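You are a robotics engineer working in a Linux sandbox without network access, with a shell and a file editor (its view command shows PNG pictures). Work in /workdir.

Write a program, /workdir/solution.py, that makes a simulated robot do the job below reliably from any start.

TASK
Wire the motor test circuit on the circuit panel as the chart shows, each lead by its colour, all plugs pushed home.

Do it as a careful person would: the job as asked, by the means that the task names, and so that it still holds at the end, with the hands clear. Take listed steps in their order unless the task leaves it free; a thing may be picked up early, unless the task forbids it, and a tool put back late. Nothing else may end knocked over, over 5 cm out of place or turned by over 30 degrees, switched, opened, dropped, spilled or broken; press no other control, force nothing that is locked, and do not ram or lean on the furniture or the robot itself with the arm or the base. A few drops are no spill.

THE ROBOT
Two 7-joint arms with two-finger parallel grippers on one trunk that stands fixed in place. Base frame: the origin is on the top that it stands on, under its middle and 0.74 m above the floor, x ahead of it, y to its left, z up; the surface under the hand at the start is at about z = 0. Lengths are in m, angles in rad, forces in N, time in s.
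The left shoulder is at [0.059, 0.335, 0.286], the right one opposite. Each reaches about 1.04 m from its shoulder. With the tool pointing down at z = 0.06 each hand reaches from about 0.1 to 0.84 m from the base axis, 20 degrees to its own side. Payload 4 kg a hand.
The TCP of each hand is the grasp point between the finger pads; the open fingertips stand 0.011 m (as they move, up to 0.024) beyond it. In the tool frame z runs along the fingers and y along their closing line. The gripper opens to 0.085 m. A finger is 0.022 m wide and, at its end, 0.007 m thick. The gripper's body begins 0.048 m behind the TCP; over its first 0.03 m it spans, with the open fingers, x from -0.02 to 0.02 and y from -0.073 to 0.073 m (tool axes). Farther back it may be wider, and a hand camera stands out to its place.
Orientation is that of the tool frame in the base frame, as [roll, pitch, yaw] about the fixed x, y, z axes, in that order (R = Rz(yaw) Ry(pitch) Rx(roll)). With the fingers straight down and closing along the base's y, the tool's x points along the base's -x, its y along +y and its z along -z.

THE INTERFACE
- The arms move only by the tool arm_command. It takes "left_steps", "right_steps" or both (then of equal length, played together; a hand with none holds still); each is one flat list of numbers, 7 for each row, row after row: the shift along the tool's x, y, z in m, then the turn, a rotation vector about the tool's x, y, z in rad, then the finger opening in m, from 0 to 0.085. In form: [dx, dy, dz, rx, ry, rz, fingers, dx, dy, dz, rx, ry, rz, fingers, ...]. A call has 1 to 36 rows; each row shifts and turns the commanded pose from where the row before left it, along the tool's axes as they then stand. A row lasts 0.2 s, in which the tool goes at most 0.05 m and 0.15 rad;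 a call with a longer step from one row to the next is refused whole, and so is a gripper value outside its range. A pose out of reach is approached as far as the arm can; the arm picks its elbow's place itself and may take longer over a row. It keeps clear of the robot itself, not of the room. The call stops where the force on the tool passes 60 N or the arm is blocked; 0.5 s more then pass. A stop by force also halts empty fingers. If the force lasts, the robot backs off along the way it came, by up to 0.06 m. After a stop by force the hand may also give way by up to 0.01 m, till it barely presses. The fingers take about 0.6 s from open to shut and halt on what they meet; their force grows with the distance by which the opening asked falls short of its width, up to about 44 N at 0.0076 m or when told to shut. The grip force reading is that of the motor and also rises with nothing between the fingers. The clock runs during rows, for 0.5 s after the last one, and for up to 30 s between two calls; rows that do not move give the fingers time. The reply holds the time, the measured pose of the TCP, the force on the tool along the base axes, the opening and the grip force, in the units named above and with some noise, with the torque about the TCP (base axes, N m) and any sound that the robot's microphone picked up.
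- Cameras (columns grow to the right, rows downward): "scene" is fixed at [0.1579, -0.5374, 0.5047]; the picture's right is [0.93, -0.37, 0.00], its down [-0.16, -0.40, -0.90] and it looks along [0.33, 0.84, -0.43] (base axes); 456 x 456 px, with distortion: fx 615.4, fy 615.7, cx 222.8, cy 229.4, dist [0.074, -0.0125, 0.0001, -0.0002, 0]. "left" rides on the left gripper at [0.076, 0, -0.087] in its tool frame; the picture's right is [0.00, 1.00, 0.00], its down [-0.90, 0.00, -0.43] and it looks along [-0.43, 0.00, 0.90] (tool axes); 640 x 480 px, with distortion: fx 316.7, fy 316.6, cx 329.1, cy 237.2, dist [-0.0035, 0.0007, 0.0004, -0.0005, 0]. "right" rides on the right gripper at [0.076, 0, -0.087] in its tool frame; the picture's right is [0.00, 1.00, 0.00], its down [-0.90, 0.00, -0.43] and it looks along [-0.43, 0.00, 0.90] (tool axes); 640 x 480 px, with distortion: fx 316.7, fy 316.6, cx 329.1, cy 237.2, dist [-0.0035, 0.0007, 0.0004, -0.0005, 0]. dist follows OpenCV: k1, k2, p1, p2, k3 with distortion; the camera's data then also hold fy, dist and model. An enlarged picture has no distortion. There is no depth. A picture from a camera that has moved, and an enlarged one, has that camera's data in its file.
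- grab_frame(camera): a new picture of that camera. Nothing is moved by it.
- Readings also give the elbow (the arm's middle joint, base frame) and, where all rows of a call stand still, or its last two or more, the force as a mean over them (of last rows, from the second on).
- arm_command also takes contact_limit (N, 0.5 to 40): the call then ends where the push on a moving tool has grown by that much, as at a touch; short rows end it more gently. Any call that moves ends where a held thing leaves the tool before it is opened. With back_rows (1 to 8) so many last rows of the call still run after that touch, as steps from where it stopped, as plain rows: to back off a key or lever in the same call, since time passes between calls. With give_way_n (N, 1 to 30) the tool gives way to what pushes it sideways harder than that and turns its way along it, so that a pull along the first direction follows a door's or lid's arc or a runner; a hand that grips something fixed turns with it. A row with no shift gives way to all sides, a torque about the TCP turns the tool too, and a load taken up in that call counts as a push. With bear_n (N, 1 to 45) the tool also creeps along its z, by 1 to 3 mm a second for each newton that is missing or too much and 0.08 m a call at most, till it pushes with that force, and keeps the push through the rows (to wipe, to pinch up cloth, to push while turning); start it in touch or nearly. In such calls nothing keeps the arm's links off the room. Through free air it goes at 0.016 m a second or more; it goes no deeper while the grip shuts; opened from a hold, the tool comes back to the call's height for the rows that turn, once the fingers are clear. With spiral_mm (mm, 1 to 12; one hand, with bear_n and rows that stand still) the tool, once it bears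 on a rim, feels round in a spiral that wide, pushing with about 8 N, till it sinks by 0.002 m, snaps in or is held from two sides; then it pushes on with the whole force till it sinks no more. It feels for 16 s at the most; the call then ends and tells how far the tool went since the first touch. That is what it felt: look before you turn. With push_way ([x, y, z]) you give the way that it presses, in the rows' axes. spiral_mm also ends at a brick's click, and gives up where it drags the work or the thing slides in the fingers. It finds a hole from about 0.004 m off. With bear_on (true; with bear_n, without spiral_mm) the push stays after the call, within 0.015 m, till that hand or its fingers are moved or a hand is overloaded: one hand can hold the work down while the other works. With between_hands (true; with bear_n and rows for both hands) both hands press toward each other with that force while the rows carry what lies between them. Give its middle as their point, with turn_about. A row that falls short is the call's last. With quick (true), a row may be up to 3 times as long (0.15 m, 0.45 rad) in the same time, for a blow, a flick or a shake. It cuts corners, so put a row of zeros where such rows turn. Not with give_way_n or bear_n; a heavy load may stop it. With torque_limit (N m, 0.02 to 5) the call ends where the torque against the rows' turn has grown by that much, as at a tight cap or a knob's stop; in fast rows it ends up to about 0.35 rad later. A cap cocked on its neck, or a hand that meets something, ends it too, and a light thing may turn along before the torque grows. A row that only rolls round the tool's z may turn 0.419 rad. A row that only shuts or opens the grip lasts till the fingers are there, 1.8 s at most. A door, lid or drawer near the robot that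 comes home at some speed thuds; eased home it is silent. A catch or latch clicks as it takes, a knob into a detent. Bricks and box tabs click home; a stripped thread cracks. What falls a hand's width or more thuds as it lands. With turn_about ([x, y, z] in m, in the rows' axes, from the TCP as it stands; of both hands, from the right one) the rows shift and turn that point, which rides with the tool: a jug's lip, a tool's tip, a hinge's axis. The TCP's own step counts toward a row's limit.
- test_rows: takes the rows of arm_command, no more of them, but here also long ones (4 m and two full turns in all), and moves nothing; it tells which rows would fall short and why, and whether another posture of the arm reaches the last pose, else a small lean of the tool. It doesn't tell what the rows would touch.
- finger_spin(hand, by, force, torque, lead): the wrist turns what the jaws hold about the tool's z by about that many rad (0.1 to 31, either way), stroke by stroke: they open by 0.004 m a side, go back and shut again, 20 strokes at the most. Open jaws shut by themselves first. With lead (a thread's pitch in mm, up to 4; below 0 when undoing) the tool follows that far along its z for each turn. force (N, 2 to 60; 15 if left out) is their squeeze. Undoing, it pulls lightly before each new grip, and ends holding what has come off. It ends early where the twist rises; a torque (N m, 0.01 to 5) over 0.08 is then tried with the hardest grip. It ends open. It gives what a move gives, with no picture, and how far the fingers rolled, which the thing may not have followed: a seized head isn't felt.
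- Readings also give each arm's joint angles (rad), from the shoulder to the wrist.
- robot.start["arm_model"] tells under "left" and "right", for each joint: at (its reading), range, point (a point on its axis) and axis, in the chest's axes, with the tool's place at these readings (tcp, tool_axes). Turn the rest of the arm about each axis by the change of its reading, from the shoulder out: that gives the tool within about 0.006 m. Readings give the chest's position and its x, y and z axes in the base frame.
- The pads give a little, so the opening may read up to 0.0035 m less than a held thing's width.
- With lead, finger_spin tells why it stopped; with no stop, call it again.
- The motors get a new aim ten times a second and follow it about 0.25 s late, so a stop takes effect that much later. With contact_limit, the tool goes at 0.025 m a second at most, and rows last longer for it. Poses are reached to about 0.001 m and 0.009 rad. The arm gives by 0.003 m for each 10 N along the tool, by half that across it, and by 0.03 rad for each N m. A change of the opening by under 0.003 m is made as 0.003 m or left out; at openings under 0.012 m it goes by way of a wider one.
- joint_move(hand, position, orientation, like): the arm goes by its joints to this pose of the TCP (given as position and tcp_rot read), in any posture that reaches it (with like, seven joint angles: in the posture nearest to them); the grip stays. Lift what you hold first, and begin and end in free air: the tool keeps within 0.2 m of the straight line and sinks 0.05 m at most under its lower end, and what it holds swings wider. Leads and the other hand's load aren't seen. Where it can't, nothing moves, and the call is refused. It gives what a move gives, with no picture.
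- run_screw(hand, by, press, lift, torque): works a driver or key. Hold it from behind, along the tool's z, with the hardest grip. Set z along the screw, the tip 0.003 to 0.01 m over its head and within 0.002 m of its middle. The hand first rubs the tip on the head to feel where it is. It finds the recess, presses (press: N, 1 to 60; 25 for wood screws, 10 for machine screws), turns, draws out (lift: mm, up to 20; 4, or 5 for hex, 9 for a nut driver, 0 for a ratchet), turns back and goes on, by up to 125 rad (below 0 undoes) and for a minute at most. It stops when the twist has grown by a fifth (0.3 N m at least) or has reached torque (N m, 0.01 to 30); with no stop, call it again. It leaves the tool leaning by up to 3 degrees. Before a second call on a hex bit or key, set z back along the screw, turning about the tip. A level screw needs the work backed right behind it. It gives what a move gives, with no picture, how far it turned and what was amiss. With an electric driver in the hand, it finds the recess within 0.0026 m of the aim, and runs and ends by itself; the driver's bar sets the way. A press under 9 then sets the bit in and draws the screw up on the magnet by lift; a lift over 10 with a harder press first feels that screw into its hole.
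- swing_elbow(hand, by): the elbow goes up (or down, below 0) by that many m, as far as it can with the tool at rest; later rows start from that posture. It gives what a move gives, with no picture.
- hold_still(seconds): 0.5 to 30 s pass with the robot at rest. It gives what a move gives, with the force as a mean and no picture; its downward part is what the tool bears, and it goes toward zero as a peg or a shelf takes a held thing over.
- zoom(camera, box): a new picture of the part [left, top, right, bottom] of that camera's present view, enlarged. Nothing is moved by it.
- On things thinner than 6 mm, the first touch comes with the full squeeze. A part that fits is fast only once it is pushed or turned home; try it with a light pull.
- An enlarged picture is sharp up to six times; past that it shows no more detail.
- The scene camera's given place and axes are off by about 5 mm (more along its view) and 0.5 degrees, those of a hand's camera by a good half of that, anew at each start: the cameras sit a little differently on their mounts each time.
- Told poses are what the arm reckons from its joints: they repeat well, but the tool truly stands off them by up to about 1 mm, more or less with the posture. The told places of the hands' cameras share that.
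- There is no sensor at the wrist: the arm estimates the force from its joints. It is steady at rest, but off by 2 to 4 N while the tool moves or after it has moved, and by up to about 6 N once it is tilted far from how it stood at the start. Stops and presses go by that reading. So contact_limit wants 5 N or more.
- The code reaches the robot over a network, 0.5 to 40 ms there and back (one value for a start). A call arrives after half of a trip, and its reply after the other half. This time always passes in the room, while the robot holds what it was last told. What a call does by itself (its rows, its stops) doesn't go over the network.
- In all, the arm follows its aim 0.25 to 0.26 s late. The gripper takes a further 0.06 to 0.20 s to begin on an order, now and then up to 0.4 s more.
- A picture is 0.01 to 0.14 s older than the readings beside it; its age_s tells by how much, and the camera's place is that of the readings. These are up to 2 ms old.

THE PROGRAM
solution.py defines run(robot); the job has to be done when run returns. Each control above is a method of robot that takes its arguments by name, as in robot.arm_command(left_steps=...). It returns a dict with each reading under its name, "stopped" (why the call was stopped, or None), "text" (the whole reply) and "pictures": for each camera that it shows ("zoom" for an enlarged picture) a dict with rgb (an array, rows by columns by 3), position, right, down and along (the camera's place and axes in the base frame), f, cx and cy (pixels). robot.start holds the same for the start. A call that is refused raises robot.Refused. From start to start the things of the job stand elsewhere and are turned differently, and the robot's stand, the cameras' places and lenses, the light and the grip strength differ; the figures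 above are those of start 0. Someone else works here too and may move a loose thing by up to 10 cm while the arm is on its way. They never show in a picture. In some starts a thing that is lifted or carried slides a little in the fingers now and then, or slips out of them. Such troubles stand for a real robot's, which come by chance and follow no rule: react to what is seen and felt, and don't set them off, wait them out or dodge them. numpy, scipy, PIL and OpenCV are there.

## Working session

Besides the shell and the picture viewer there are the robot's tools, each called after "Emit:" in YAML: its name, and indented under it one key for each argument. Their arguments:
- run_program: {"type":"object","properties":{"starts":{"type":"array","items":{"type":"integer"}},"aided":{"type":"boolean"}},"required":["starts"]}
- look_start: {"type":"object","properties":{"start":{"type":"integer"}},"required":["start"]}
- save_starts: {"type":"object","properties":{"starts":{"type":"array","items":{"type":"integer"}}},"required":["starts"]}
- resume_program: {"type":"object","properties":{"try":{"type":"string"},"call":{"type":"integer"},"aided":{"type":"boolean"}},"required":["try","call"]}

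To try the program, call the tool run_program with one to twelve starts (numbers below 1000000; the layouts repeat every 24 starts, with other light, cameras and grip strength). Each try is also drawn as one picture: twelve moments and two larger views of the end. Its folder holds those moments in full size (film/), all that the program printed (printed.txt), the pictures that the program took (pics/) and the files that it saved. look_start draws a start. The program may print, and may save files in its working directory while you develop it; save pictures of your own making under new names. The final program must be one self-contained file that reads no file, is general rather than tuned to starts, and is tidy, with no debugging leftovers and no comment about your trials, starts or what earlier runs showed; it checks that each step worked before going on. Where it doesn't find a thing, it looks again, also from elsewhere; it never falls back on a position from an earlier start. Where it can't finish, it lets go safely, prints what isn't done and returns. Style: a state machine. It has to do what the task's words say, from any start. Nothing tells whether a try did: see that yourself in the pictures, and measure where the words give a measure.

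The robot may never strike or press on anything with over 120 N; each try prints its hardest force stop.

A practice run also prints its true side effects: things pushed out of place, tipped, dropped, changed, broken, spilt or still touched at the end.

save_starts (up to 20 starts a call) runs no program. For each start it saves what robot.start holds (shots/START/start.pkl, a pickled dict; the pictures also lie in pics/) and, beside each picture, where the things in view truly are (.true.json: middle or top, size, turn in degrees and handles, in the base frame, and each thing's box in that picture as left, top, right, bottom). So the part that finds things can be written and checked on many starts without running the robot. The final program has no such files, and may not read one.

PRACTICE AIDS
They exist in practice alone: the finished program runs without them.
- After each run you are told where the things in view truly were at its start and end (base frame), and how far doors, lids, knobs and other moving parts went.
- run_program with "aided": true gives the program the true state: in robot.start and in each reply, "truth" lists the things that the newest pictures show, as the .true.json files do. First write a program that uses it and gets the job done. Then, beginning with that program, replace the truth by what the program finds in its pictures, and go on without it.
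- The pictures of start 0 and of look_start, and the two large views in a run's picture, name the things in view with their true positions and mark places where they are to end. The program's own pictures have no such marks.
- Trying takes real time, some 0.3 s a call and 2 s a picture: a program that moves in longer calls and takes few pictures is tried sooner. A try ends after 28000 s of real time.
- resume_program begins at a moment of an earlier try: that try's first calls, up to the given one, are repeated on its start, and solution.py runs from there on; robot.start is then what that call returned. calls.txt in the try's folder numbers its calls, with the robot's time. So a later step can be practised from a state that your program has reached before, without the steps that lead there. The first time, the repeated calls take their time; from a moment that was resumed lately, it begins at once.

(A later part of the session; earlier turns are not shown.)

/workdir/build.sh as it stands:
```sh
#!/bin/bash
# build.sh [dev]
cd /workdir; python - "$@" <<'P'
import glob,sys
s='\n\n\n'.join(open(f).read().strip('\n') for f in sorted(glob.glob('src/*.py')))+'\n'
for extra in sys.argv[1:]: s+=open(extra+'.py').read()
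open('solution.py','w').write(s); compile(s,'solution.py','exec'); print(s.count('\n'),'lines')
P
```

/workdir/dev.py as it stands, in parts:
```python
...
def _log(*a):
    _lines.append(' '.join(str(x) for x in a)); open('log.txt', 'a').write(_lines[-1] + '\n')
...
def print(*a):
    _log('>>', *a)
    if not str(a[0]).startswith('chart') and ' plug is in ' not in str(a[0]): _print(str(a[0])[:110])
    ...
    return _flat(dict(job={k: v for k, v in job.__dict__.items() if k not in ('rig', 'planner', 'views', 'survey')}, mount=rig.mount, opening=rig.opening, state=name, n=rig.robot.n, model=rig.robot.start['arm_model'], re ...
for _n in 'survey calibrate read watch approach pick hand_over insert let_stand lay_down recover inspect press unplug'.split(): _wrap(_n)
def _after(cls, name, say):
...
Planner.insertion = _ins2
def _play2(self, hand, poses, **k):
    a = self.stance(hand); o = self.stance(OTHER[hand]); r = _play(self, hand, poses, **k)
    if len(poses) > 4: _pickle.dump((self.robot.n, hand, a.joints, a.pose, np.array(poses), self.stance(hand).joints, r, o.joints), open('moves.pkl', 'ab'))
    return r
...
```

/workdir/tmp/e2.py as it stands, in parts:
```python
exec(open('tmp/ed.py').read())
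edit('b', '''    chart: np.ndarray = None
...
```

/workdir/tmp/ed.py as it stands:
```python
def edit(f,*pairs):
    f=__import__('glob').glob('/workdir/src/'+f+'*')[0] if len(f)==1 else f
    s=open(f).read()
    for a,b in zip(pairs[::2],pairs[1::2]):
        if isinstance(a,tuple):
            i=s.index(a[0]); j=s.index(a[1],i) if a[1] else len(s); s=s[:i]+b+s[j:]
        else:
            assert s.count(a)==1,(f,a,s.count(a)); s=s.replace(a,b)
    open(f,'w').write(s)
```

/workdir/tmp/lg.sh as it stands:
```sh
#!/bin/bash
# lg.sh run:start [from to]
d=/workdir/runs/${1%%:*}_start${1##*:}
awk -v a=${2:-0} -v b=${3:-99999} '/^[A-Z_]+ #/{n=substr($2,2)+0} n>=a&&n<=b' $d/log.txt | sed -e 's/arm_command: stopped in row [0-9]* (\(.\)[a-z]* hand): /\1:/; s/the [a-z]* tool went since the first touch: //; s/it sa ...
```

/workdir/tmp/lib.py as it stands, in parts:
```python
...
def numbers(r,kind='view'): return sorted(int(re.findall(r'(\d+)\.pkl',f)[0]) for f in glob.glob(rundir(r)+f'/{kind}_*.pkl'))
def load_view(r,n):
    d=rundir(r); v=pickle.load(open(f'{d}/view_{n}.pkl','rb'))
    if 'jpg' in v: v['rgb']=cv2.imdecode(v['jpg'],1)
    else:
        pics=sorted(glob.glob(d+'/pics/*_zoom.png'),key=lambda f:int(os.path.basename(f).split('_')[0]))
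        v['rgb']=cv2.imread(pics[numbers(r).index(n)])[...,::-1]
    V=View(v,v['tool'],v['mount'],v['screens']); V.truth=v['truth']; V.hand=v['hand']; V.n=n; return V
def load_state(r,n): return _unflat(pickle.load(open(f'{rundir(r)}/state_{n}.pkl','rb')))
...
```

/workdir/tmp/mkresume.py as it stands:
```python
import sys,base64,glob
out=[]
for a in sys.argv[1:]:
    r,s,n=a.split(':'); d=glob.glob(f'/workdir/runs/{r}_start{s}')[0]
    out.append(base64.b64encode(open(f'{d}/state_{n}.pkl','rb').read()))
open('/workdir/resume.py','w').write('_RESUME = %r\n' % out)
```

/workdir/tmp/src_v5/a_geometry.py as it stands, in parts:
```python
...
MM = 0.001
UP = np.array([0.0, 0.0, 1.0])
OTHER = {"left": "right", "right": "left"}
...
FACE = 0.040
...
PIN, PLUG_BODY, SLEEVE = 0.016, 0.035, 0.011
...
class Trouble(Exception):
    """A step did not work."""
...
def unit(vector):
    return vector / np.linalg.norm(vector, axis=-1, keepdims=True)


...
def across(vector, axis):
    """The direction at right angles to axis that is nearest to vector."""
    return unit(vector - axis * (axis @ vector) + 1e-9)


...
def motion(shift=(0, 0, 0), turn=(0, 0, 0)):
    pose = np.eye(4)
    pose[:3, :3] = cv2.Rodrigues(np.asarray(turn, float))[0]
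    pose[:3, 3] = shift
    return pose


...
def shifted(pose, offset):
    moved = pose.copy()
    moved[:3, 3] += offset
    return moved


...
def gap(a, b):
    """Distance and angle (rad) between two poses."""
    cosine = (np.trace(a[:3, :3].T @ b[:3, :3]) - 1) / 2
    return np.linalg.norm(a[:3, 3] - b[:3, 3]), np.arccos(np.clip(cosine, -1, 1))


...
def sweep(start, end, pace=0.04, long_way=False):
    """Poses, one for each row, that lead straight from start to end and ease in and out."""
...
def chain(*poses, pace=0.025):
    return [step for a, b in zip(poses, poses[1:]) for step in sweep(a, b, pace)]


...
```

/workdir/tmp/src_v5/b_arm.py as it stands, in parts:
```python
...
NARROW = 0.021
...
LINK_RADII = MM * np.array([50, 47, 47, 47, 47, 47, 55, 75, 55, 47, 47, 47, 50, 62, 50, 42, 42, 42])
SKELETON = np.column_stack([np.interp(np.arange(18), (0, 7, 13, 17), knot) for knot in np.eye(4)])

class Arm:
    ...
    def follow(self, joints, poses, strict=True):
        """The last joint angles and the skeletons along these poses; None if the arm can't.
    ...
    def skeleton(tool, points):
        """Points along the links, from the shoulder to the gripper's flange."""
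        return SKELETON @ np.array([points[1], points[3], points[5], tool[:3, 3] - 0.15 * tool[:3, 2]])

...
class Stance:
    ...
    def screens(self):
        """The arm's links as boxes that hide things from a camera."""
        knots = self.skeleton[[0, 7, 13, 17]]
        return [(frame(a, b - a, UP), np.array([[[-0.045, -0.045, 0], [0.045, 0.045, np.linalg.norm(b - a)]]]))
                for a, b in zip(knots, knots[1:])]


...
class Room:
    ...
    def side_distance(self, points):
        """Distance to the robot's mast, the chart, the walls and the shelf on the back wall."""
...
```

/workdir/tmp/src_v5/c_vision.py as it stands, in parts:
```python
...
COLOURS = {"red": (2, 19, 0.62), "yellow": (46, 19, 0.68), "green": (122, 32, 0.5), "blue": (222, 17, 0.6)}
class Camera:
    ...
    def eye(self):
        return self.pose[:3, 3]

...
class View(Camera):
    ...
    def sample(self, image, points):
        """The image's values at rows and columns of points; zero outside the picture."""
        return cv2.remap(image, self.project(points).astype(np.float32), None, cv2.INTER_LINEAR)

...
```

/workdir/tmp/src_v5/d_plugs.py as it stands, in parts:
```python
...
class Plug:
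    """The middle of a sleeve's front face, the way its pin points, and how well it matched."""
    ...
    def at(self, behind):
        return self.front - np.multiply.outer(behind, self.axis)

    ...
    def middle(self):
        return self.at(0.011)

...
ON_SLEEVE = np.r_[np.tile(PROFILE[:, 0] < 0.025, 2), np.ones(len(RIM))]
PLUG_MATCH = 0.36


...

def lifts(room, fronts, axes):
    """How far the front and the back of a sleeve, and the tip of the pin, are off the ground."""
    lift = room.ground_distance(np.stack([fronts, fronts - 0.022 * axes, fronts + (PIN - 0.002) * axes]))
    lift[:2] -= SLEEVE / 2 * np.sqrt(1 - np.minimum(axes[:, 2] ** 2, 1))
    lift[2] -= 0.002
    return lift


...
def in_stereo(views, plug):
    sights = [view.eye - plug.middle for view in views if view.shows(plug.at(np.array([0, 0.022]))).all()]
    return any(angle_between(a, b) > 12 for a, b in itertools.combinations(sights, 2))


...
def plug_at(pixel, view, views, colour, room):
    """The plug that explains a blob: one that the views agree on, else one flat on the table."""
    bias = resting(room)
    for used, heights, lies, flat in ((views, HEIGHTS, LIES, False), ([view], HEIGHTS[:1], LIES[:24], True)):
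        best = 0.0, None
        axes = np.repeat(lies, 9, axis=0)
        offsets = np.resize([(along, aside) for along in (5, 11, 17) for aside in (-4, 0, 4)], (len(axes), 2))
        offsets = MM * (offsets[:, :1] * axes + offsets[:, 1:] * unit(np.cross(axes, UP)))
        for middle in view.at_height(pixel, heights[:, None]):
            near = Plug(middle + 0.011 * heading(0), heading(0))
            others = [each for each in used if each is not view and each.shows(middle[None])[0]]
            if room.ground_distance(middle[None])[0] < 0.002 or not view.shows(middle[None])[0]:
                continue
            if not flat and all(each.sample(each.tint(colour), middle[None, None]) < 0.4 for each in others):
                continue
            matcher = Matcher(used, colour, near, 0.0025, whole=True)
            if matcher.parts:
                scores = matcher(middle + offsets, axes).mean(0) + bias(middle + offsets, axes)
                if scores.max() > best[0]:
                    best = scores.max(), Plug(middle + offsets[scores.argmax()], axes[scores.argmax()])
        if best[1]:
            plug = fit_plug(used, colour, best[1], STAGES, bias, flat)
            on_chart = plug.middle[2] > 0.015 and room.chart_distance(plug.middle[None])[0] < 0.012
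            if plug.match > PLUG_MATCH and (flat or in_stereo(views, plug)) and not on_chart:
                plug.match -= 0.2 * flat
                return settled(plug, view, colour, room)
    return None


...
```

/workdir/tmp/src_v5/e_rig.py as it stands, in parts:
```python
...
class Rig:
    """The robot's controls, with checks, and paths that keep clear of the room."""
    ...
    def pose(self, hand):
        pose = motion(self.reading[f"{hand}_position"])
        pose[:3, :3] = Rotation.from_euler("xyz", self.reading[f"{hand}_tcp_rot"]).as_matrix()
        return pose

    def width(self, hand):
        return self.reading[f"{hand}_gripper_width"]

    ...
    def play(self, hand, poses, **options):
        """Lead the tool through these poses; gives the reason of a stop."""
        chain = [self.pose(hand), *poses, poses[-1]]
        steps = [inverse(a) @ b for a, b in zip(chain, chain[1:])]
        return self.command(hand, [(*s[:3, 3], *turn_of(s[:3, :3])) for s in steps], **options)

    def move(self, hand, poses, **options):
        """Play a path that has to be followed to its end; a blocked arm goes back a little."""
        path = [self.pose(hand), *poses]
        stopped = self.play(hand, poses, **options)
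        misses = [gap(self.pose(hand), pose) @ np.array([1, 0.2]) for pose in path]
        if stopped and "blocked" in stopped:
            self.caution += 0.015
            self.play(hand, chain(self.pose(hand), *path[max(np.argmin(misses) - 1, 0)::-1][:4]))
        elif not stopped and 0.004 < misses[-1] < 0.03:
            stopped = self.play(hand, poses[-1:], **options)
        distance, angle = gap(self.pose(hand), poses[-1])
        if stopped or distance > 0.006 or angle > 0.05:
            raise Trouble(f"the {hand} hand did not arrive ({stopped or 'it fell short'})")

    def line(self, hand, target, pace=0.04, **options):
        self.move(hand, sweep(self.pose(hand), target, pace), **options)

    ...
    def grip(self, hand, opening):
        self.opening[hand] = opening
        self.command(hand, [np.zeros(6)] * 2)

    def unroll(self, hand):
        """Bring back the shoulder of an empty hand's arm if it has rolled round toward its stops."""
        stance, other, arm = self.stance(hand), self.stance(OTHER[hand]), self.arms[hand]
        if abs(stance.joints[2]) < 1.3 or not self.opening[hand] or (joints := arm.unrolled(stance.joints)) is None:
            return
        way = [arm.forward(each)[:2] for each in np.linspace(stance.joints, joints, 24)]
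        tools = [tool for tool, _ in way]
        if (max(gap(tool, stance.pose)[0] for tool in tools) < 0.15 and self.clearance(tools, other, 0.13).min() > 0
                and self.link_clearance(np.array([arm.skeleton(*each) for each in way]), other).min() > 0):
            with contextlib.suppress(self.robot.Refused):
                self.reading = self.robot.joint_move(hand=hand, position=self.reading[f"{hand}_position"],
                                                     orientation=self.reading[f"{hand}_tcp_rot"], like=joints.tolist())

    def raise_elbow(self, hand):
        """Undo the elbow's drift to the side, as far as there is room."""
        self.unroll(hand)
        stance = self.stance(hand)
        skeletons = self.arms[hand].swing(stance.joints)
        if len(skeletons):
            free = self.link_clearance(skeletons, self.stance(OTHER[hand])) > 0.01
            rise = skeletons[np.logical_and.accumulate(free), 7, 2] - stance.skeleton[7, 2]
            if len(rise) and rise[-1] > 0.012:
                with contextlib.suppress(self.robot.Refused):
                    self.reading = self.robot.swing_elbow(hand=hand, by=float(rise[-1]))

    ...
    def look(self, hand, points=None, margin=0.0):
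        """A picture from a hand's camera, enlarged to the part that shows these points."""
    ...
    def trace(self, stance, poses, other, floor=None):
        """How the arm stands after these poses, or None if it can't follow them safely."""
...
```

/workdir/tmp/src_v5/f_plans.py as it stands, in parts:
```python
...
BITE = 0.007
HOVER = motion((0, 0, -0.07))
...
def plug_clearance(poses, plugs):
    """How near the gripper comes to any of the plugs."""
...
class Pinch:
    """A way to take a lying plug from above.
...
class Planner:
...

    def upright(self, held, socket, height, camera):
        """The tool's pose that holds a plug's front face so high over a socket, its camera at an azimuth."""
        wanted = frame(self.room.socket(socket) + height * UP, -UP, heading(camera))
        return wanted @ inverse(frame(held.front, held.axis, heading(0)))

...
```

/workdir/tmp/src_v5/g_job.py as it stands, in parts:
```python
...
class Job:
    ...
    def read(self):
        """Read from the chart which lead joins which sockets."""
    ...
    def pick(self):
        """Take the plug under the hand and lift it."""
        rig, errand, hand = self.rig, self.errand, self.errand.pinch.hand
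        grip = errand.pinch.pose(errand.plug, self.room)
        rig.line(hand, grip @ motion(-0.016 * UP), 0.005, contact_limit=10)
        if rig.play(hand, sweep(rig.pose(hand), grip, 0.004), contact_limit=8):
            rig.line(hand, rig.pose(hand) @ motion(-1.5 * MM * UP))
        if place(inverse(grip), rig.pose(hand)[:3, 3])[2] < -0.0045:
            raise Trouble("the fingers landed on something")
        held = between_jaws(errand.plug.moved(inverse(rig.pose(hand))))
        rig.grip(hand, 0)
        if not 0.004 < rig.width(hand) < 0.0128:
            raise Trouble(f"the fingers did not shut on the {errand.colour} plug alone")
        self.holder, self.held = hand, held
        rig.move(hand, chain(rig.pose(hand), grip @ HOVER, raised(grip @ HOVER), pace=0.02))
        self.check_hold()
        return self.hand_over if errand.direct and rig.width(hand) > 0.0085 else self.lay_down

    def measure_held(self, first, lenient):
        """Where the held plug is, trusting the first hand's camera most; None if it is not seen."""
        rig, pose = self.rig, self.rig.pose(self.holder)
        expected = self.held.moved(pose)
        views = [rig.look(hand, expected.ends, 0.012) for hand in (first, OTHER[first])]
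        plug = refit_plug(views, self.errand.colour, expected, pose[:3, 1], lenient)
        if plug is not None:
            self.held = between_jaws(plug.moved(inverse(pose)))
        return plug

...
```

```bash
cd /workdir; export OMP_NUM_THREADS=1 OPENBLAS_NUM_THREADS=1; grep -n "def tint" -A32 src/c_vision.py | head -70; python - <<'E'
exec(open('tmp/ed.py').read())
edit('d','PLUG_MATCH = 0.36\n','',
'''            if plug.match > PLUG_MATCH and (flat or in_stereo(views, plug)) and not on_chart:
''','''            matches = plug.match > (0.26 if plug.middle[2] < 0.012 else 0.36)
            if matches and (flat or in_stereo(views, plug)) and not on_chart:
''',
'def lifts(room, fronts, axes):','''def free_side(view, plug):
    """The level way from a plug away from another that lies against it, or None if none does."""
    aside = unit(np.cross(plug.axis, UP))
    tint = np.max([view.tint(colour) for colour in COLOURS], axis=0)
    strips = [plug.at(np.arange(-8, 23, 2) * MM)[:, None] + np.outer(sign * np.arange(8, 19) * MM, aside)
              for sign in (1, -1)]
    covered = [(view.sample(tint, strip).mean(1) > 0.62).mean() for strip in strips]
    return aside * np.sign(covered[1] - covered[0]) if max(covered) > 0.3 else None


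def lifts(room, fronts, axes):''')
edit('e',('    def move(self, hand, poses, **options):','    def line('),'''    def sure_part(self, hand, poses):
        """How many of these poses can be played before the elbow, which picks its own way, could meet a wall."""
        stance = self.stance(hand)
        if not (followed := self.arms[hand].follow(stance.joints, poses, strict=False)):
            return len(poses)
        elbows = np.vstack([stance.skeleton[ELBOW], followed[1][:, ELBOW]])
        doubt = np.minimum(0.3 * np.cumsum(np.linalg.norm(np.diff(elbows, axis=0), axis=1)), 0.05)
        free = self.room.side_distance(elbows) - LINK_RADII[ELBOW]
        return int(np.logical_and.accumulate(free[1:] - doubt > min(0.004, free[0] - 0.004)).sum())

    def move(self, hand, poses, **options):
        """Play a path that has to be followed to its end, in parts where the elbow has little room."""
        while poses:
            if not (count := self.sure_part(hand, poses)):
                self.raise_elbow(hand)
                if not (count := self.sure_part(hand, poses)):
                    raise Trouble(f"the {hand} elbow has no room")
            self.arrive(hand, poses[:count], **options)
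            poses = poses[count:]

    def arrive(self, hand, poses, **options):
        """Play a path and check that the hand got to its end; a blocked arm goes back a little."""
        path = [self.pose(hand), *poses]
        stopped = self.play(hand, poses, **options)
        misses = [gap(self.pose(hand), pose) @ np.array([1, 0.2]) for pose in path]
        if stopped and "blocked" in stopped:
            self.play(hand, chain(self.pose(hand), *path[max(np.argmin(misses) - 1, 0)::-1][:4]))
            self.caution = min(self.caution + 0.008, 0.05)
        elif not stopped and 0.004 < misses[-1] < 0.03:
            stopped = self.play(hand, poses[-1:], **options)
        distance, angle = gap(self.pose(hand), poses[-1])
        if stopped or distance > 0.006 or angle > 0.05:
            raise Trouble(f"the {hand} hand did not arrive ({stopped or 'it fell short'})")

''',
'''                self.reading = self.robot.joint_move(hand=hand, position=self.reading[f"{hand}_position"],
''','''                self.reading = self.robot.joint_move(hand=hand, position=(stance.pose[:3, 3] + 0.04 * UP).tolist(),
''',
'''skeletons[np.logical_and.accumulate(free), 7, 2] - stance.skeleton[7, 2]''','''skeletons[np.logical_and.accumulate(free), ELBOW, 2] - stance.skeleton[ELBOW, 2]''')
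edit('b','''SKELETON = np.column_stack([np.interp(np.arange(18), (0, 7, 13, 17), knot) for knot in np.eye(4)])''',
'''ELBOW = 7
KNOTS = [0, ELBOW, 13, 17]
SKELETON = np.column_stack([np.interp(np.arange(18), KNOTS, knot) for knot in np.eye(4)])''',
'self.skeleton[[0, 7, 13, 17]]','self.skeleton[KNOTS]')
E
```

```text
67:    def tint(self, colour, blur=1.0, close=False):
68-        """For each pixel, from 0 to 1, how much it has of a lead's colour.
69-
70-        In a close view the gloss on a plug shows, so that a paler colour counts in full.
71-        """
72-        blur = round(max(blur, 0.4), 1)
73-        if (colour, close) not in self.tints:
74-            hue, width, full = COLOURS[colour]
75-            smooth = cv2.GaussianBlur(self.rgb, (0, 0), 1.3 if close else 0.7)
76-            h, s, v = cv2.split(cv2.cvtColor(smooth, cv2.COLOR_RGB2HSV))
77-            gate = np.exp(-np.square(np.square(((h - hue + 180) % 360 - 180) / width)))
78-            full *= 0.58 if close else 1
79-            self.tints[colour, close] = np.clip((s * v / (v + 5) - 0.12) / (full - 0.12), 0, 1) * gate
80-        if (colour, close, blur) not in self.tints:
81-            self.tints[colour, close, blur] = cv2.GaussianBlur(self.tints[colour, close], (0, 0), blur)
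82-        return self.tints[colour, close, blur]
83-
84-    def foreign(self, colour):
85-        """For each pixel, how much it has of the colours of the other leads."""
86-        if colour not in self.tints:
87-            self.tints[colour] = np.max([self.tint(other) for other in COLOURS if other != colour], axis=0)
88-        return self.tints[colour]
89-
90-
91-def grid(xs, ys):
92-    x, y = np.meshgrid(xs, ys)
93-    return np.stack([x, y, np.zeros_like(x)], -1)
94-
95-
96-def peak(image, allowed=True):
97-    """The place of the highest allowed value inside an image's border, to a part of a pixel."""
98-    inside = np.where(allowed, image[1:-1, 1:-1], -np.inf)
99-    row, column = np.add(np.unravel_index(inside.argmax(), inside.shape), 1)
```

```bash
cd /workdir; export OMP_NUM_THREADS=1 OPENBLAS_NUM_THREADS=1; cat > tmp/t47.py <<'E'
exec(open('/workdir/tmp/lib.py').read())
tot=0
for r in sys.argv[1:]:
    S=numbers(r,'state'); V=numbers(r)
    for a,n in zip(S,S[1:]):
        s=load_state(r,n)
        if s['state']!='pick': continue
        e=s['job']['errand']; v=load_view(r,[k for k in V if k>a][0]); tot+=1
        f=free_side(v,e.plug)
        if f is not None: print(r,n,e.colour,e.plug.front,f.round(1), 'view',v.n)
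print(tot)
E
python tmp/t47.py 024:47 024:37 021:13 021:22 021:21 021:23 021:17 021:16 021:12 021:18 021:20
```

```text
024:47 366 green [0.342 0.101 0.006] [-0.  1.  0.] view 363
024:47 383 green [0.342 0.101 0.006] [-0.  1.  0.] view 380
024:47 397 green [0.344 0.102 0.006] [-0.1  1.   0. ] view 397
024:47 410 green [0.344 0.102 0.006] [-0.1  1.   0. ] view 410
024:47 422 green [0.345 0.103 0.006] [-0.1  1.   0. ] view 422
024:47 480 green [0.344 0.103 0.006] [-0.1  1.   0. ] view 480
024:47 493 green [0.345 0.104 0.006] [-0.1  1.   0. ] view 493
024:47 509 green [0.345 0.103 0.006] [-0.1  1.   0. ] view 506
024:47 529 green [0.344 0.103 0.006] [-0.1  1.   0. ] view 526
024:47 543 green [0.344 0.104 0.006] [-0.1  1.   0. ] view 543
021:13 412 yellow [0.295 0.577 0.013] [ 0.6 -0.8  0. ] view 409
021:13 438 yellow [0.296 0.578 0.013] [ 0.6 -0.8  0. ] view 429
021:13 461 yellow [0.296 0.578 0.013] [ 0.6 -0.8  0. ] view 452
021:13 478 yellow [0.295 0.577 0.013] [ 0.6 -0.8  0. ] view 475
021:13 501 yellow [0.295 0.577 0.012] [ 0.6 -0.8  0. ] view 492
021:22 257 red [0.351 0.522 0.014] [-0.9 -0.3  0. ] view 257
021:22 369 green [0.341 0.508 0.006] [-0.4  0.9  0. ] view 366
021:21 691 blue [0.168 0.081 0.046] [-0.8  0.6  0. ] view 681
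176
```

```bash
cd /workdir; export OMP_NUM_THREADS=1 OPENBLAS_NUM_THREADS=1; python - <<'E'
exec(open('tmp/ed.py').read())
edit('g','''            raise Trouble("the fingers landed on something")
''','''            return self.shove
''','''        if not 0.004 < rig.width(hand) < 0.0128:
            raise Trouble(f"the fingers did not shut on the {errand.colour} plug alone")
''','''        if not 0.004 < rig.width(hand) < 0.0128:
            return self.shove
''','''    def measure_held(self, first, lenient):''','''    def shove(self):
        """The fingers did not get the plug alone; if another lies against it, push it back along its length."""
        rig, plug, pinch, hand = self.rig, self.errand.plug, self.errand.pinch, self.errand.pinch.hand
        rig.grip(hand, NARROW)
        rig.line(hand, pinch.pose(plug, self.room) @ HOVER, 0.02)
        if (away := free_side(rig.look(hand, plug.ends, 0.02), plug)) is None:
            raise Trouble(f"the fingers did not shut on the {self.errand.colour} plug alone")
        stroke = self.planner.shoving(rig.stance(hand), pinch, plug, away, rig.stance(OTHER[hand]), self.standing)
        if not stroke:
            raise Trouble("two plugs lie together, with no room to part them")
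        rig.grip(hand, 0)
        rig.move(hand, chain(rig.pose(hand), stroke[0] @ HOVER, stroke[0] @ motion(-0.016 * UP), pace=0.02))
        rig.line(hand, stroke[0], 0.004, contact_limit=8)
        rig.play(hand, stroke[1:], contact_limit=7)
        rig.line(hand, rig.pose(hand) @ HOVER, 0.02)
        return self.recover

    def measure_held(self, first, lenient):''')
edit('f','''    def upright(self, held, socket, height, camera):''','''    def shoving(self, stance, pinch, plug, away, other, seated):
        """The poses in which shut fingertips, a little off its line, push a plug back by its pin; or None."""
        axis = across(plug.axis, UP)
        ahead = plug.front + (PIN + BITE + 0.006) * axis + 0.004 * away
        ahead[2] = SLEEVE / 2 + FACE * (plug.front[2] > FACE)
        start = Pinch(pinch.hand, pinch.side, pinch.lean, 0, 0, BITE).pose(Plug(ahead, axis), self.room)
        for length in (0.05, 0.035, 0.022) if start is not None else ():
            stroke = [start, *sweep(start, shifted(start, -length * axis), 0.005)]
            path = chain(stance.pose, start @ HOVER, start, stroke[-1], stroke[-1] @ HOVER, pace=0.02)
            if plug_clearance(path, seated) > 0.002 and self.rig.trace(stance, path, other):
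                return stroke
        return None

    def upright(self, held, socket, height, camera):''')
edit('dev.py','approach pick hand_over','approach pick shove hand_over','''def _play2(self''','''_sp = Rig.sure_part
def _sp2(self, hand, poses):
    r = _sp(self, hand, poses)
    if r < len(poses): _log('   part %s%d/%d' % (hand[0], r, len(poses)))
    return r
Rig.sure_part = _sp2
def _play2(self''')
E
python tmp/mkresume.py 024:47:354 024:47:45; ./build.sh dev resume; grep -n "^35[2-5] \|^4[3-6] " runs/024_start47/calls.txt; grep "^WATCH #354\|^INSERT #45" runs/024_start47/log.txt
```

```text
2493 lines
43:43 89.9 s arm_command
44:44 91.6 s arm_command
45:45 95.7 s arm_command
46:46 95.7 s zoom
352:352 718.6 s arm_command
353:353 721.0 s arm_command
354:354 722.1 s swing_elbow
355:355 723.6 s swing_elbow
INSERT #45 t=92
WATCH #354 t=721
```

Emit:
resume_program:
  try: "runs/024_start47"
  call: 353
  aided: true

```text
start 47: the program ran to its end; ended at 1890 s after 639 calls; force stops 1, the hardest at 60 N; side effects: none; picture: runs/026_start47/film.png
truly, at the start (base frame, m): red patch lead middle [0.403, 0.389, 0.002]; red plug middle [0.3, 0.349, 0.006], turned -60.0 degrees; red plug middle [0.317, 0.32, 0.006], turned -60.0 degrees; yellow patch lead middle [0.436, 0.254, 0.002]; yellow plug middle [0.326, 0.263, 0.006], turned -86.0 degrees; yellow plug middle [0.328, 0.229, 0.006], turned -85.0 degrees; blue patch lead middle [0.33, 0.199, 0.002]; blue plug middle [0.219, 0.192, 0.006], turned -78.0 degrees; blue plug middle [0.227, 0.159, 0.006], turned -78.0 degrees; green patch lead middle [0.469, 0.096, 0.002]; green plug middle [0.361, 0.122, 0.006], turned -95.0 degrees; green plug middle [0.359, 0.088, 0.006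], turned -95.0 degrees; wiring chart middle [0.547, -0.183, 0.133], turned -91.0 degrees; circuit panel middle [0.261, -0.098, 0.028], turned -88.0 degrees
truly, at the end (base frame, m): red patch lead middle [0.313, -0.045, 0.077]; red plug middle [0.292, -0.115, 0.05], turned -77.0 degrees; red plug middle [0.289, 0.005, 0.05], turned -83.0 degrees; yellow patch lead middle [0.27, -0.037, 0.07]; yellow plug middle [0.292, -0.08, 0.05], turned -81.0 degrees; yellow plug middle [0.2, -0.083, 0.05], turned -128.0 degrees; blue patch lead middle [0.235, -0.096, 0.073]; blue plug middle [0.202, -0.169, 0.05], turned 24.0 degrees; blue plug middle [0.201, -0.117, 0.05], turned -73.0 degrees; green patch lead middle [0.262, -0.09, 0.075]; green plug middle [0.203, -0.203, 0.05], turned 102.0 degrees; green plug middle [0.29, -0.029, 0.05], turned -75.0 degrees; circuit panel middle [0.261, -0.098, 0.028], turned -88.0 degrees; teal t-shirt middle [0.282, -0.707, 0.044], its own corners (two of the hem, then the upper outer ends) [[0.274, -0.613, 0.004], [0.301, -0.717, 0.002], [0.153, -0.626, 0.012], [0.342, -0.638, 0.001]], the middle of its top edge [0.25, -0.818, 0.004], 12% lying open; wiring chart middle [0.547, -0.183, 0.133], turned -91.0 degrees; calculator middle [0.57, -0.63, 0.01], turned -82.0 degrees
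insert: the left elbow has no room
insert: the left elbow has no room
shove: the fingers did not shut on the yellow plug alone
done: all plugs are home
t=1890 calls=993
```

```bash
cd /workdir; tmp/lg.sh 026:47
```

```text
WATCH#354 | part l14/18 | panel? [260.1 -98.8] -88.3 | green BATTERY - [0.345 0.1 0.006] az -178 el 0 m 0.15 ('left', 1, 0, 0, 0, 0.007) True
APPROACH#360 | again 2 0.64 | [0.346 0.103 0.006] az 179 el 0 m 0.64 err [ 2.2 1.6 -0.5]
PICK#367 | w 20.9
SHOVE#370
WATCH#381 | green BATTERY - [0.365 0.089 0.006] az 178 el 0 m 0.37 ('left', 1, 0, 0, 0, 0.007) True
APPROACH#387 | part l4/10 | part l5/6 | again 2 0.74 | [0.364 0.09 0.006] az 176 el 0 m 0.74 err [ 1.8 1.4 -0.5]
PICK#395 | part l8/10 |
HAND_OVER#400 | meet (0, 20) | held a90 d1 m 0.69 err [ 0.4 -1.2 0.2]
INSERT#409 | held a22 d2 m 0.51 err [0.8 1.9 0. ] | p11.2 | snap | home True n2 [ 2. -0.2 -2.1]
WATCH#423 | unroll left [-2.1 -0.3 -2.6 1.5 0. 1.6 -2.1] [ 0.7 0.2 -0.1 1.4 0.2 1.8 -2.3] | green MOTOR - [0.36 0.134 0.006] az 114 el 0 m 0.36 ('left', 1, 0, 0, 0, 0.007) True
APPROACH#430 | again 2 0.63 | [0.359 0.136 0.006] az 115 el 0 m 0.63 err [ 1.6 1. -0.5]
HAND_OVER#441 | meet (0, 20) | held a90 d0 m 0.55 err [ 0.1 -0.2 -0.4] | part l1/5 | part l1/4
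INSERT#453 | wind 101 | part l5/10 | part l2/5 | part l1/3 | part l0/2 | part l0/2 |>> insert: the left elbow has no room
LAY_DOWN#460 | part l1/10 | part l2/9
WATCH#468 | green MOTOR - [0.336 0.2 0.005] az 53 el -12 m 0.60 ('left', 1, 20, 0, 0, 0.022) False | cpu 26
APPROACH#473 | part l3/11 | part l1/8 | part l1/7 | [0.336 0.201 0.005] az 53 el -10 m 0.57 err [ 0.7 1.5 -0. ]
PICK#478 | part l9/10 |
LAY_DOWN#483
WATCH#488 | part l3/7 | part l1/4 | part l1/3 | green MOTOR - [0.447 0.163 0.006] az 99 el 0 m 0.59 ('left', 1, 10, 0, 0, 0.007) True
APPROACH#496 | part l2/12 | [0.447 0.164 0.006] az 99 el 0 m 0.54 err [ 0.8 1.7 -0.5]
HAND_OVER#503 | meet (0, 20) | part l2/6 | part l1/4 | part l1/3 | part l1/2 | held a80 d0 m 0.72 err [ 1.6 -0.2 -0.2] | part l2/5 | part l1/3 | part l1/2
INSERT#520 | wind 135 | part l1/26 | part l0/25 | part l0/25 |>> insert: the left elbow has no room
LAY_DOWN#525
WATCH#530 | part l3/5 | green MOTOR - [0.347 0.153 0.006] az 152 el 0 m 0.55 ('left', 1, 0, 0, 0, 0.022) False
APPROACH#536 | part l38/47 | [0.347 0.155 0.006] az 151 el 0 m 0.53 err [ 1.3 1.5 -0.5]
LAY_DOWN#544 | part l8/10
WATCH#550 | green MOTOR - [0.301 0.143 0.006] az 165 el 0 m 0.54 ('left', 1, 0, 0, 0, 0.007) True
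APPROACH#556 | part l26/45 | [0.3 0.145 0.006] az 164 el 0 m 0.54 err [ 1.4 1.4 -0.5]
PICK#559 | part l9/10 |
HAND_OVER#564 | meet (0, 20) | part l6/42 | part l25/36 | part l5/11 | held a88 d2 m 0.71 err [ 1. -0.9 -0.7]
INSERT#577 | wind 101 | part l4/8 | part l1/4 | part l1/3 | held a20 d0 m 0.69 err [ 1. -1.5 1.7] | p12.8 | snap | home True n2 [1.1 0.6 1.8]
WATCH#594 | green MOTOR - [0.3 0.145 0.006] az 164 el 0 m 0.54 ('left', 1, 0, 0, 0, 0.007) True
INSPECT#594 | part l1/12 | part l1/11 | part l1/10 | part l2/9 | part l5/7 | stands blue None | stands blue None | stands yellow None | stands yellow None | stands red None | stands red None | stands green 0.5 | stands green 1.0 | stands blue None | stands yellow None | stands red None | part l6/43 | stands blue None
WATCH#625 | unroll right [ 1.7 -0.5 2.1 2.5 -0.3 0.9 -2.4] [-0.7 0.2 -0. 2.4 -0.6 1.2 -2.1] | part r40/43 | blue METER - [0.26 0.083 0.006] az -160 el 0 m 0.61 ('left', 1, 0, 0, -10, 0.007) True
APPROACH#633 | part l15/42 | part l8/27 | part l6/19 | part l4/13 | [0.26 0.084 0.006] az -161 el 0 m 0.59 err [ 1.1 1.3 -0.5]
PICK#640 | part l8/10 |
HAND_OVER#645 | meet (0, 20) | part l11/38 | part l10/27 | held a89 d1 m 0.68 err [ 0.4 -0.5 0.1]
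INSERT#657 | part l4/6 | held a16 d4 m 0.58 err [ 1.1 -1.6 1.5] | p14.1 | snap | home True n2 [ 2.2 -0.1 1.9]
WATCH#673 | part l5/8 | panel? [260.8 -98.4] -88.3 | part l3/6 | part l1/3 | blue MOTOR + [ 0.3 -0.076 0.046] az -88 el 0 m 0.40 ('left', 1, 0, 8, 0, 0.007) True
APPROACH#687 | part l5/28 | part l13/23 | part l9/10 | again 2 0.85 | [ 0.3 -0.075 0.046] az -88 el 0 m 0.85 err [ 1.9 1.6 -0.5]
HAND_OVER#700 | meet (0, 20) | held a89 d1 m 0.50 err [ 0.4 -0.9 -0.2]
INSERT#710 | wind 80 | held not seen | wind 80 | held a19 d0 m 0.58 err [-0.5 -1.3 0.5] | p12.3 | snap | home True n2 [0.3 0.9 1.1]
WATCH#729 | unroll left [-1.8 -0.4 -2.2 2.4 -1.5 1.1 -2.8] [ 0.8 0.2 0.2 2.4 -1.4 0.7 -3. ] | panel? [260.5 -98.9] -88.3 | red BATTERY + [0.31 0.314 0.006] az -149 el 0 m 0.68 ('left', 1, 0, -8, 0, 0.007) True
APPROACH#735 | [0.31 0.315 0.006] az -149 el 0 m 0.67 err [ 0.6 1.6 -0.5]
HAND_OVER#741 | meet (0, 20) | held a91 d1 m 0.59 err [ 0.4 -0.4 0.1]
INSERT#751 | held a23 d3 m 0.47 err [ 0.8 1. -0.9] | p12.0 | snap | home True n1 [ 1.3 -0.2 -0.6]
WATCH#763 | red SWITCH 2 [0.194 0.163 0.006] az 124 el 0 m 0.63 ('left', 1, 10, 0, 0, 0.007) True
APPROACH#768 | [0.195 0.163 0.006] az 124 el 0 m 0.62 err [ 1. -0.2 -0.5]
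HAND_OVER#775 | meet (0, 20) | held a79 d0 m 0.56 err [0.9 0.1 0.2]
INSERT#785 | wind 0 | held a14 d1 m 0.60 err [-0.7 0.9 -0.2] | p12.3 | snap | home True n1 [0.8 1.3 0.9]
WATCH#797 | unroll right [ 2. 0.2 1.9 2.2 -0.6 1.1 -1.3] [ 0.2 -0.1 -0.1 2.1 -0.3 1.1 -1.8] | panel? [260. -98.7] -88.2 | yellow SWITCH 1 [0.35 0.072 0.006] az 76 el 0 m 0.26 ('left', 1, 0, 0, 0, 0.007) True
APPROACH#802 | again 3 None | again 2 0.8 | again 3 None | again 2 0.81 | [0.351 0.073 0.012] az 68 el -40 m 0.81 err [1.9 1.3 0.7]
PICK#815 | part l9/10 |
HAND_OVER#820 | meet (0, 20) | held a80 d0 m 0.56 err [ 0.1 -0.6 -0.8]
INSERT#830 | held a23 d3 m 0.62 err [ 2.2 0.5 -0.4] | held a22 d2 m 0.64 err [ 2.3 0.1 -1.1] | p15.3 | p15.1 | p11.3 | snap | home True n2 [ 1.7 -0.6 -2. ]
WATCH#855 | part r8/9 | yellow METER + [ 0.378 -0.021 0.012] az -46 el -46 m 0.37 ('left', -1, 40, -60, 0, 0.022) False | cpu 7
APPROACH#867 | again 2 0.8 | [ 0.379 -0.021 0.012] az -49 el -39 m 0.80 err [1.2 2.1 0.5]
LAY_DOWN#877
WATCH#883 | panel? [262.6 -96.9] -88.2 | yellow METER + [0.373 0.139 0.006] az 126 el 0 m 0.11 ('left', 1, 0, 0, 0, 0.007) True
APPROACH#888 | again 2 0.44 | [0.373 0.14 0.009] az 130 el -13 m 0.44 err [-1.8 4.6 4.1]
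PICK#893 | w 3.6
SHOVE#896 |>> shove: the fingers did not shut on the yellow plug alone
WATCH#903 | panel? [262.6 -96.9] -88.2 | yellow METER + [0.398 0.102 0.006] az -66 el 0 m 0.30 ('left', 1, 0, 0, 0, 0.007) True
APPROACH#907 | again 2 0.41 | [0.397 0.105 0.01 ] az -64 el 7 m 0.41 err [13.1 -9.7 1.6]
PICK#913 | part l6/10 | w 6.1
LAY_DOWN#918
WATCH#923 | panel? [262.6 -96.9] -88.2 | yellow METER + [0.291 0.117 0.006] az -116 el 0 m 0.47 ('left', 1, 0, 0, 0, 0.007) True
APPROACH#927 | [0.292 0.117 0.012] az -115 el 4 m 0.48 err [0.6 1.1 1.7]
PICK#930 | part l6/9 | part l2/3 |
HAND_OVER#936 | meet (0, 20) | held a87 d3 m 0.51 err [ 1. -0.8 -0.2]
INSERT#946 | wind 85 | part l3/14 | part l2/11 | part l3/9 | part l4/6 | held a18 d2 m 0.60 err [ 1. -0.6 0.6] | wind 28 | held a18 d0 m 0.58 err [ 2.1 0.1 -0.9] | p15.2 | p15.2 | p11.6 | snap | home True n2 [ 1.1 -0.9 -0.8]
WATCH#974 | yellow METER + [0.292 0.117 0.012] az -115 el 4 m 0.48 ('left', 1, 0, 0, 0, 0.007) True
INSPECT#974 | stands green 1.0 | stands green 1.0 | stands blue 1.5 | stands blue 5.5 | stands red -1.5 | stands red 2.0 | stands yellow 1.5 | stands yellow 2.0 | part l16/51 | stands blue 1.0
WATCH#991 | yellow METER + [0.292 0.117 0.012] az -115 el 4 m 0.48 ('left', 1, 0, 0, 0, 0.007) True |>> done: all plugs are home
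```

```bash
cd /workdir; export OMP_NUM_THREADS=1 OPENBLAS_NUM_THREADS=1; grep -c "60 N" runs/026_start47/log.txt; cat > tmp/t48.py <<'E'
exec(open('/workdir/tmp/lib.py').read())
D=pickle.load(open('/workdir/tmp/moves_feat.pkl','rb'))
hi=np.array([3.054,2.199,3.054,2.531,3.054,2.042,3.054]); lo=np.array([-3.054,-2.199,-3.054,0.035,-3.054,-2.042,-3.054])
R=[]
for m in D:
    Q=m['Q']; lim=np.minimum(Q-lo,hi-Q).min(0); dq=np.abs(np.diff(Q,axis=0)).max()
    oth=cdist(m['SK'].reshape(-1,3),m['osk']).min()
    tr=np.linalg.norm(np.diff(m['SK'][:,7],axis=0),axis=1).sum()
    R.append((m['e'],lim[[0,2,4,6]].min(),lim[3],lim[5],dq,oth,tr,np.abs(Q[:,1]).min(),np.abs(Q[:,5]).min(),len(Q)))
R=np.array(R); names='e limroll lim3 lim5 dq oth travel sing1 sing5 rows'.split()
for i in range(1,len(names)):
    b=np.percentile(R[:,i],[0,3,10,25,50,75,90,97,100]); print(names[i].ljust(8),' | '.join('%.2f: %2.0f%%'%(b[k+1],100*(R[(R[:,i]>=b[k])&(R[:,i]<=b[k+1]),0]>0.015).mean()) for k in range(8)))
S=R[(R[:,1]>0.45)]
print('away from roll limits',len(S))
for i in range(2,len(names)):
    b=np.percentile(S[:,i],[0,3,10,25,50,75,90,97,100]); print(names[i].ljust(8),' | '.join('%.2f: %2.0f%%'%(b[k+1],100*(S[(S[:,i]>=b[k])&(S[:,i]<=b[k+1]),0]>0.015).mean()) for k in range(8)))
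E
python tmp/t48.py
```

```text
0
limroll  0.11: 47% | 0.23: 34% | 0.41: 10% | 0.97:  5% | 1.70:  3% | 2.07:  2% | 2.33:  1% | 2.95:  0%
lim3     0.09: 26% | 0.13: 15% | 0.21:  8% | 0.38: 10% | 0.62:  6% | 0.95:  3% | 1.15:  1% | 1.24:  0%
lim5     0.25: 28% | 0.41: 13% | 0.59: 16% | 0.90:  5% | 1.24:  5% | 1.51:  3% | 1.67:  2% | 2.00:  5%
dq       0.01:  0% | 0.01:  0% | 0.04:  1% | 0.09:  2% | 0.14:  7% | 0.20: 12% | 0.26: 28% | 0.54: 48%
oth      0.16:  7% | 0.19:  8% | 0.21:  5% | 0.24:  6% | 0.29:  6% | 0.42: 13% | 0.52:  9% | 0.67: 13%
travel   0.01:  0% | 0.01:  0% | 0.04:  1% | 0.10:  3% | 0.18:  6% | 0.29: 12% | 0.45: 24% | 1.00: 52%
sing1    0.00:  6% | 0.01:  6% | 0.13: 13% | 0.31:  9% | 0.57:  6% | 0.77:  4% | 0.94:  1% | 1.26: 19%
sing5    0.04: 10% | 0.30: 14% | 0.42:  5% | 0.73:  8% | 1.04:  6% | 1.26:  7% | 1.45:  7% | 1.86:  9%
rows     6.00:  2% | 6.00:  2% | 7.00:  2% | 11.00:  6% | 15.00:  9% | 26.00: 11% | 45.00: 11% | 56.00:  8%
away from roll limits 2735
lim3     0.10:  5% | 0.15:  6% | 0.27:  4% | 0.46:  4% | 0.72:  3% | 1.02:  0% | 1.17:  0% | 1.24:  0%
lim5     0.27:  7% | 0.43:  3% | 0.67:  3% | 0.93:  2% | 1.23:  3% | 1.51:  2% | 1.69:  3% | 2.00:  2%
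dq       0.01:  0% | 0.01:  0% | 0.03:  0% | 0.08:  0% | 0.13:  1% | 0.18:  1% | 0.24: 10% | 0.53: 59%
oth      0.16:  2% | 0.19:  3% | 0.21:  2% | 0.24:  3% | 0.28:  2% | 0.39:  4% | 0.51:  5% | 0.65:  0%
travel   0.01:  0% | 0.01:  0% | 0.03:  0% | 0.08:  0% | 0.16:  3% | 0.25:  6% | 0.37: 11% | 0.62: 10%
sing1    0.00:  4% | 0.01:  4% | 0.16:  5% | 0.37:  3% | 0.62:  2% | 0.80:  2% | 0.94:  1% | 1.26:  0%
sing5    0.03: 10% | 0.25:  7% | 0.45:  2% | 0.77:  3% | 1.06:  3% | 1.25:  1% | 1.43:  1% | 1.86:  2%
rows     6.00:  1% | 6.00:  1% | 7.00:  1% | 11.00:  3% | 15.00:  3% | 20.00:  3% | 40.00:  1% | 53.00:  2%
```

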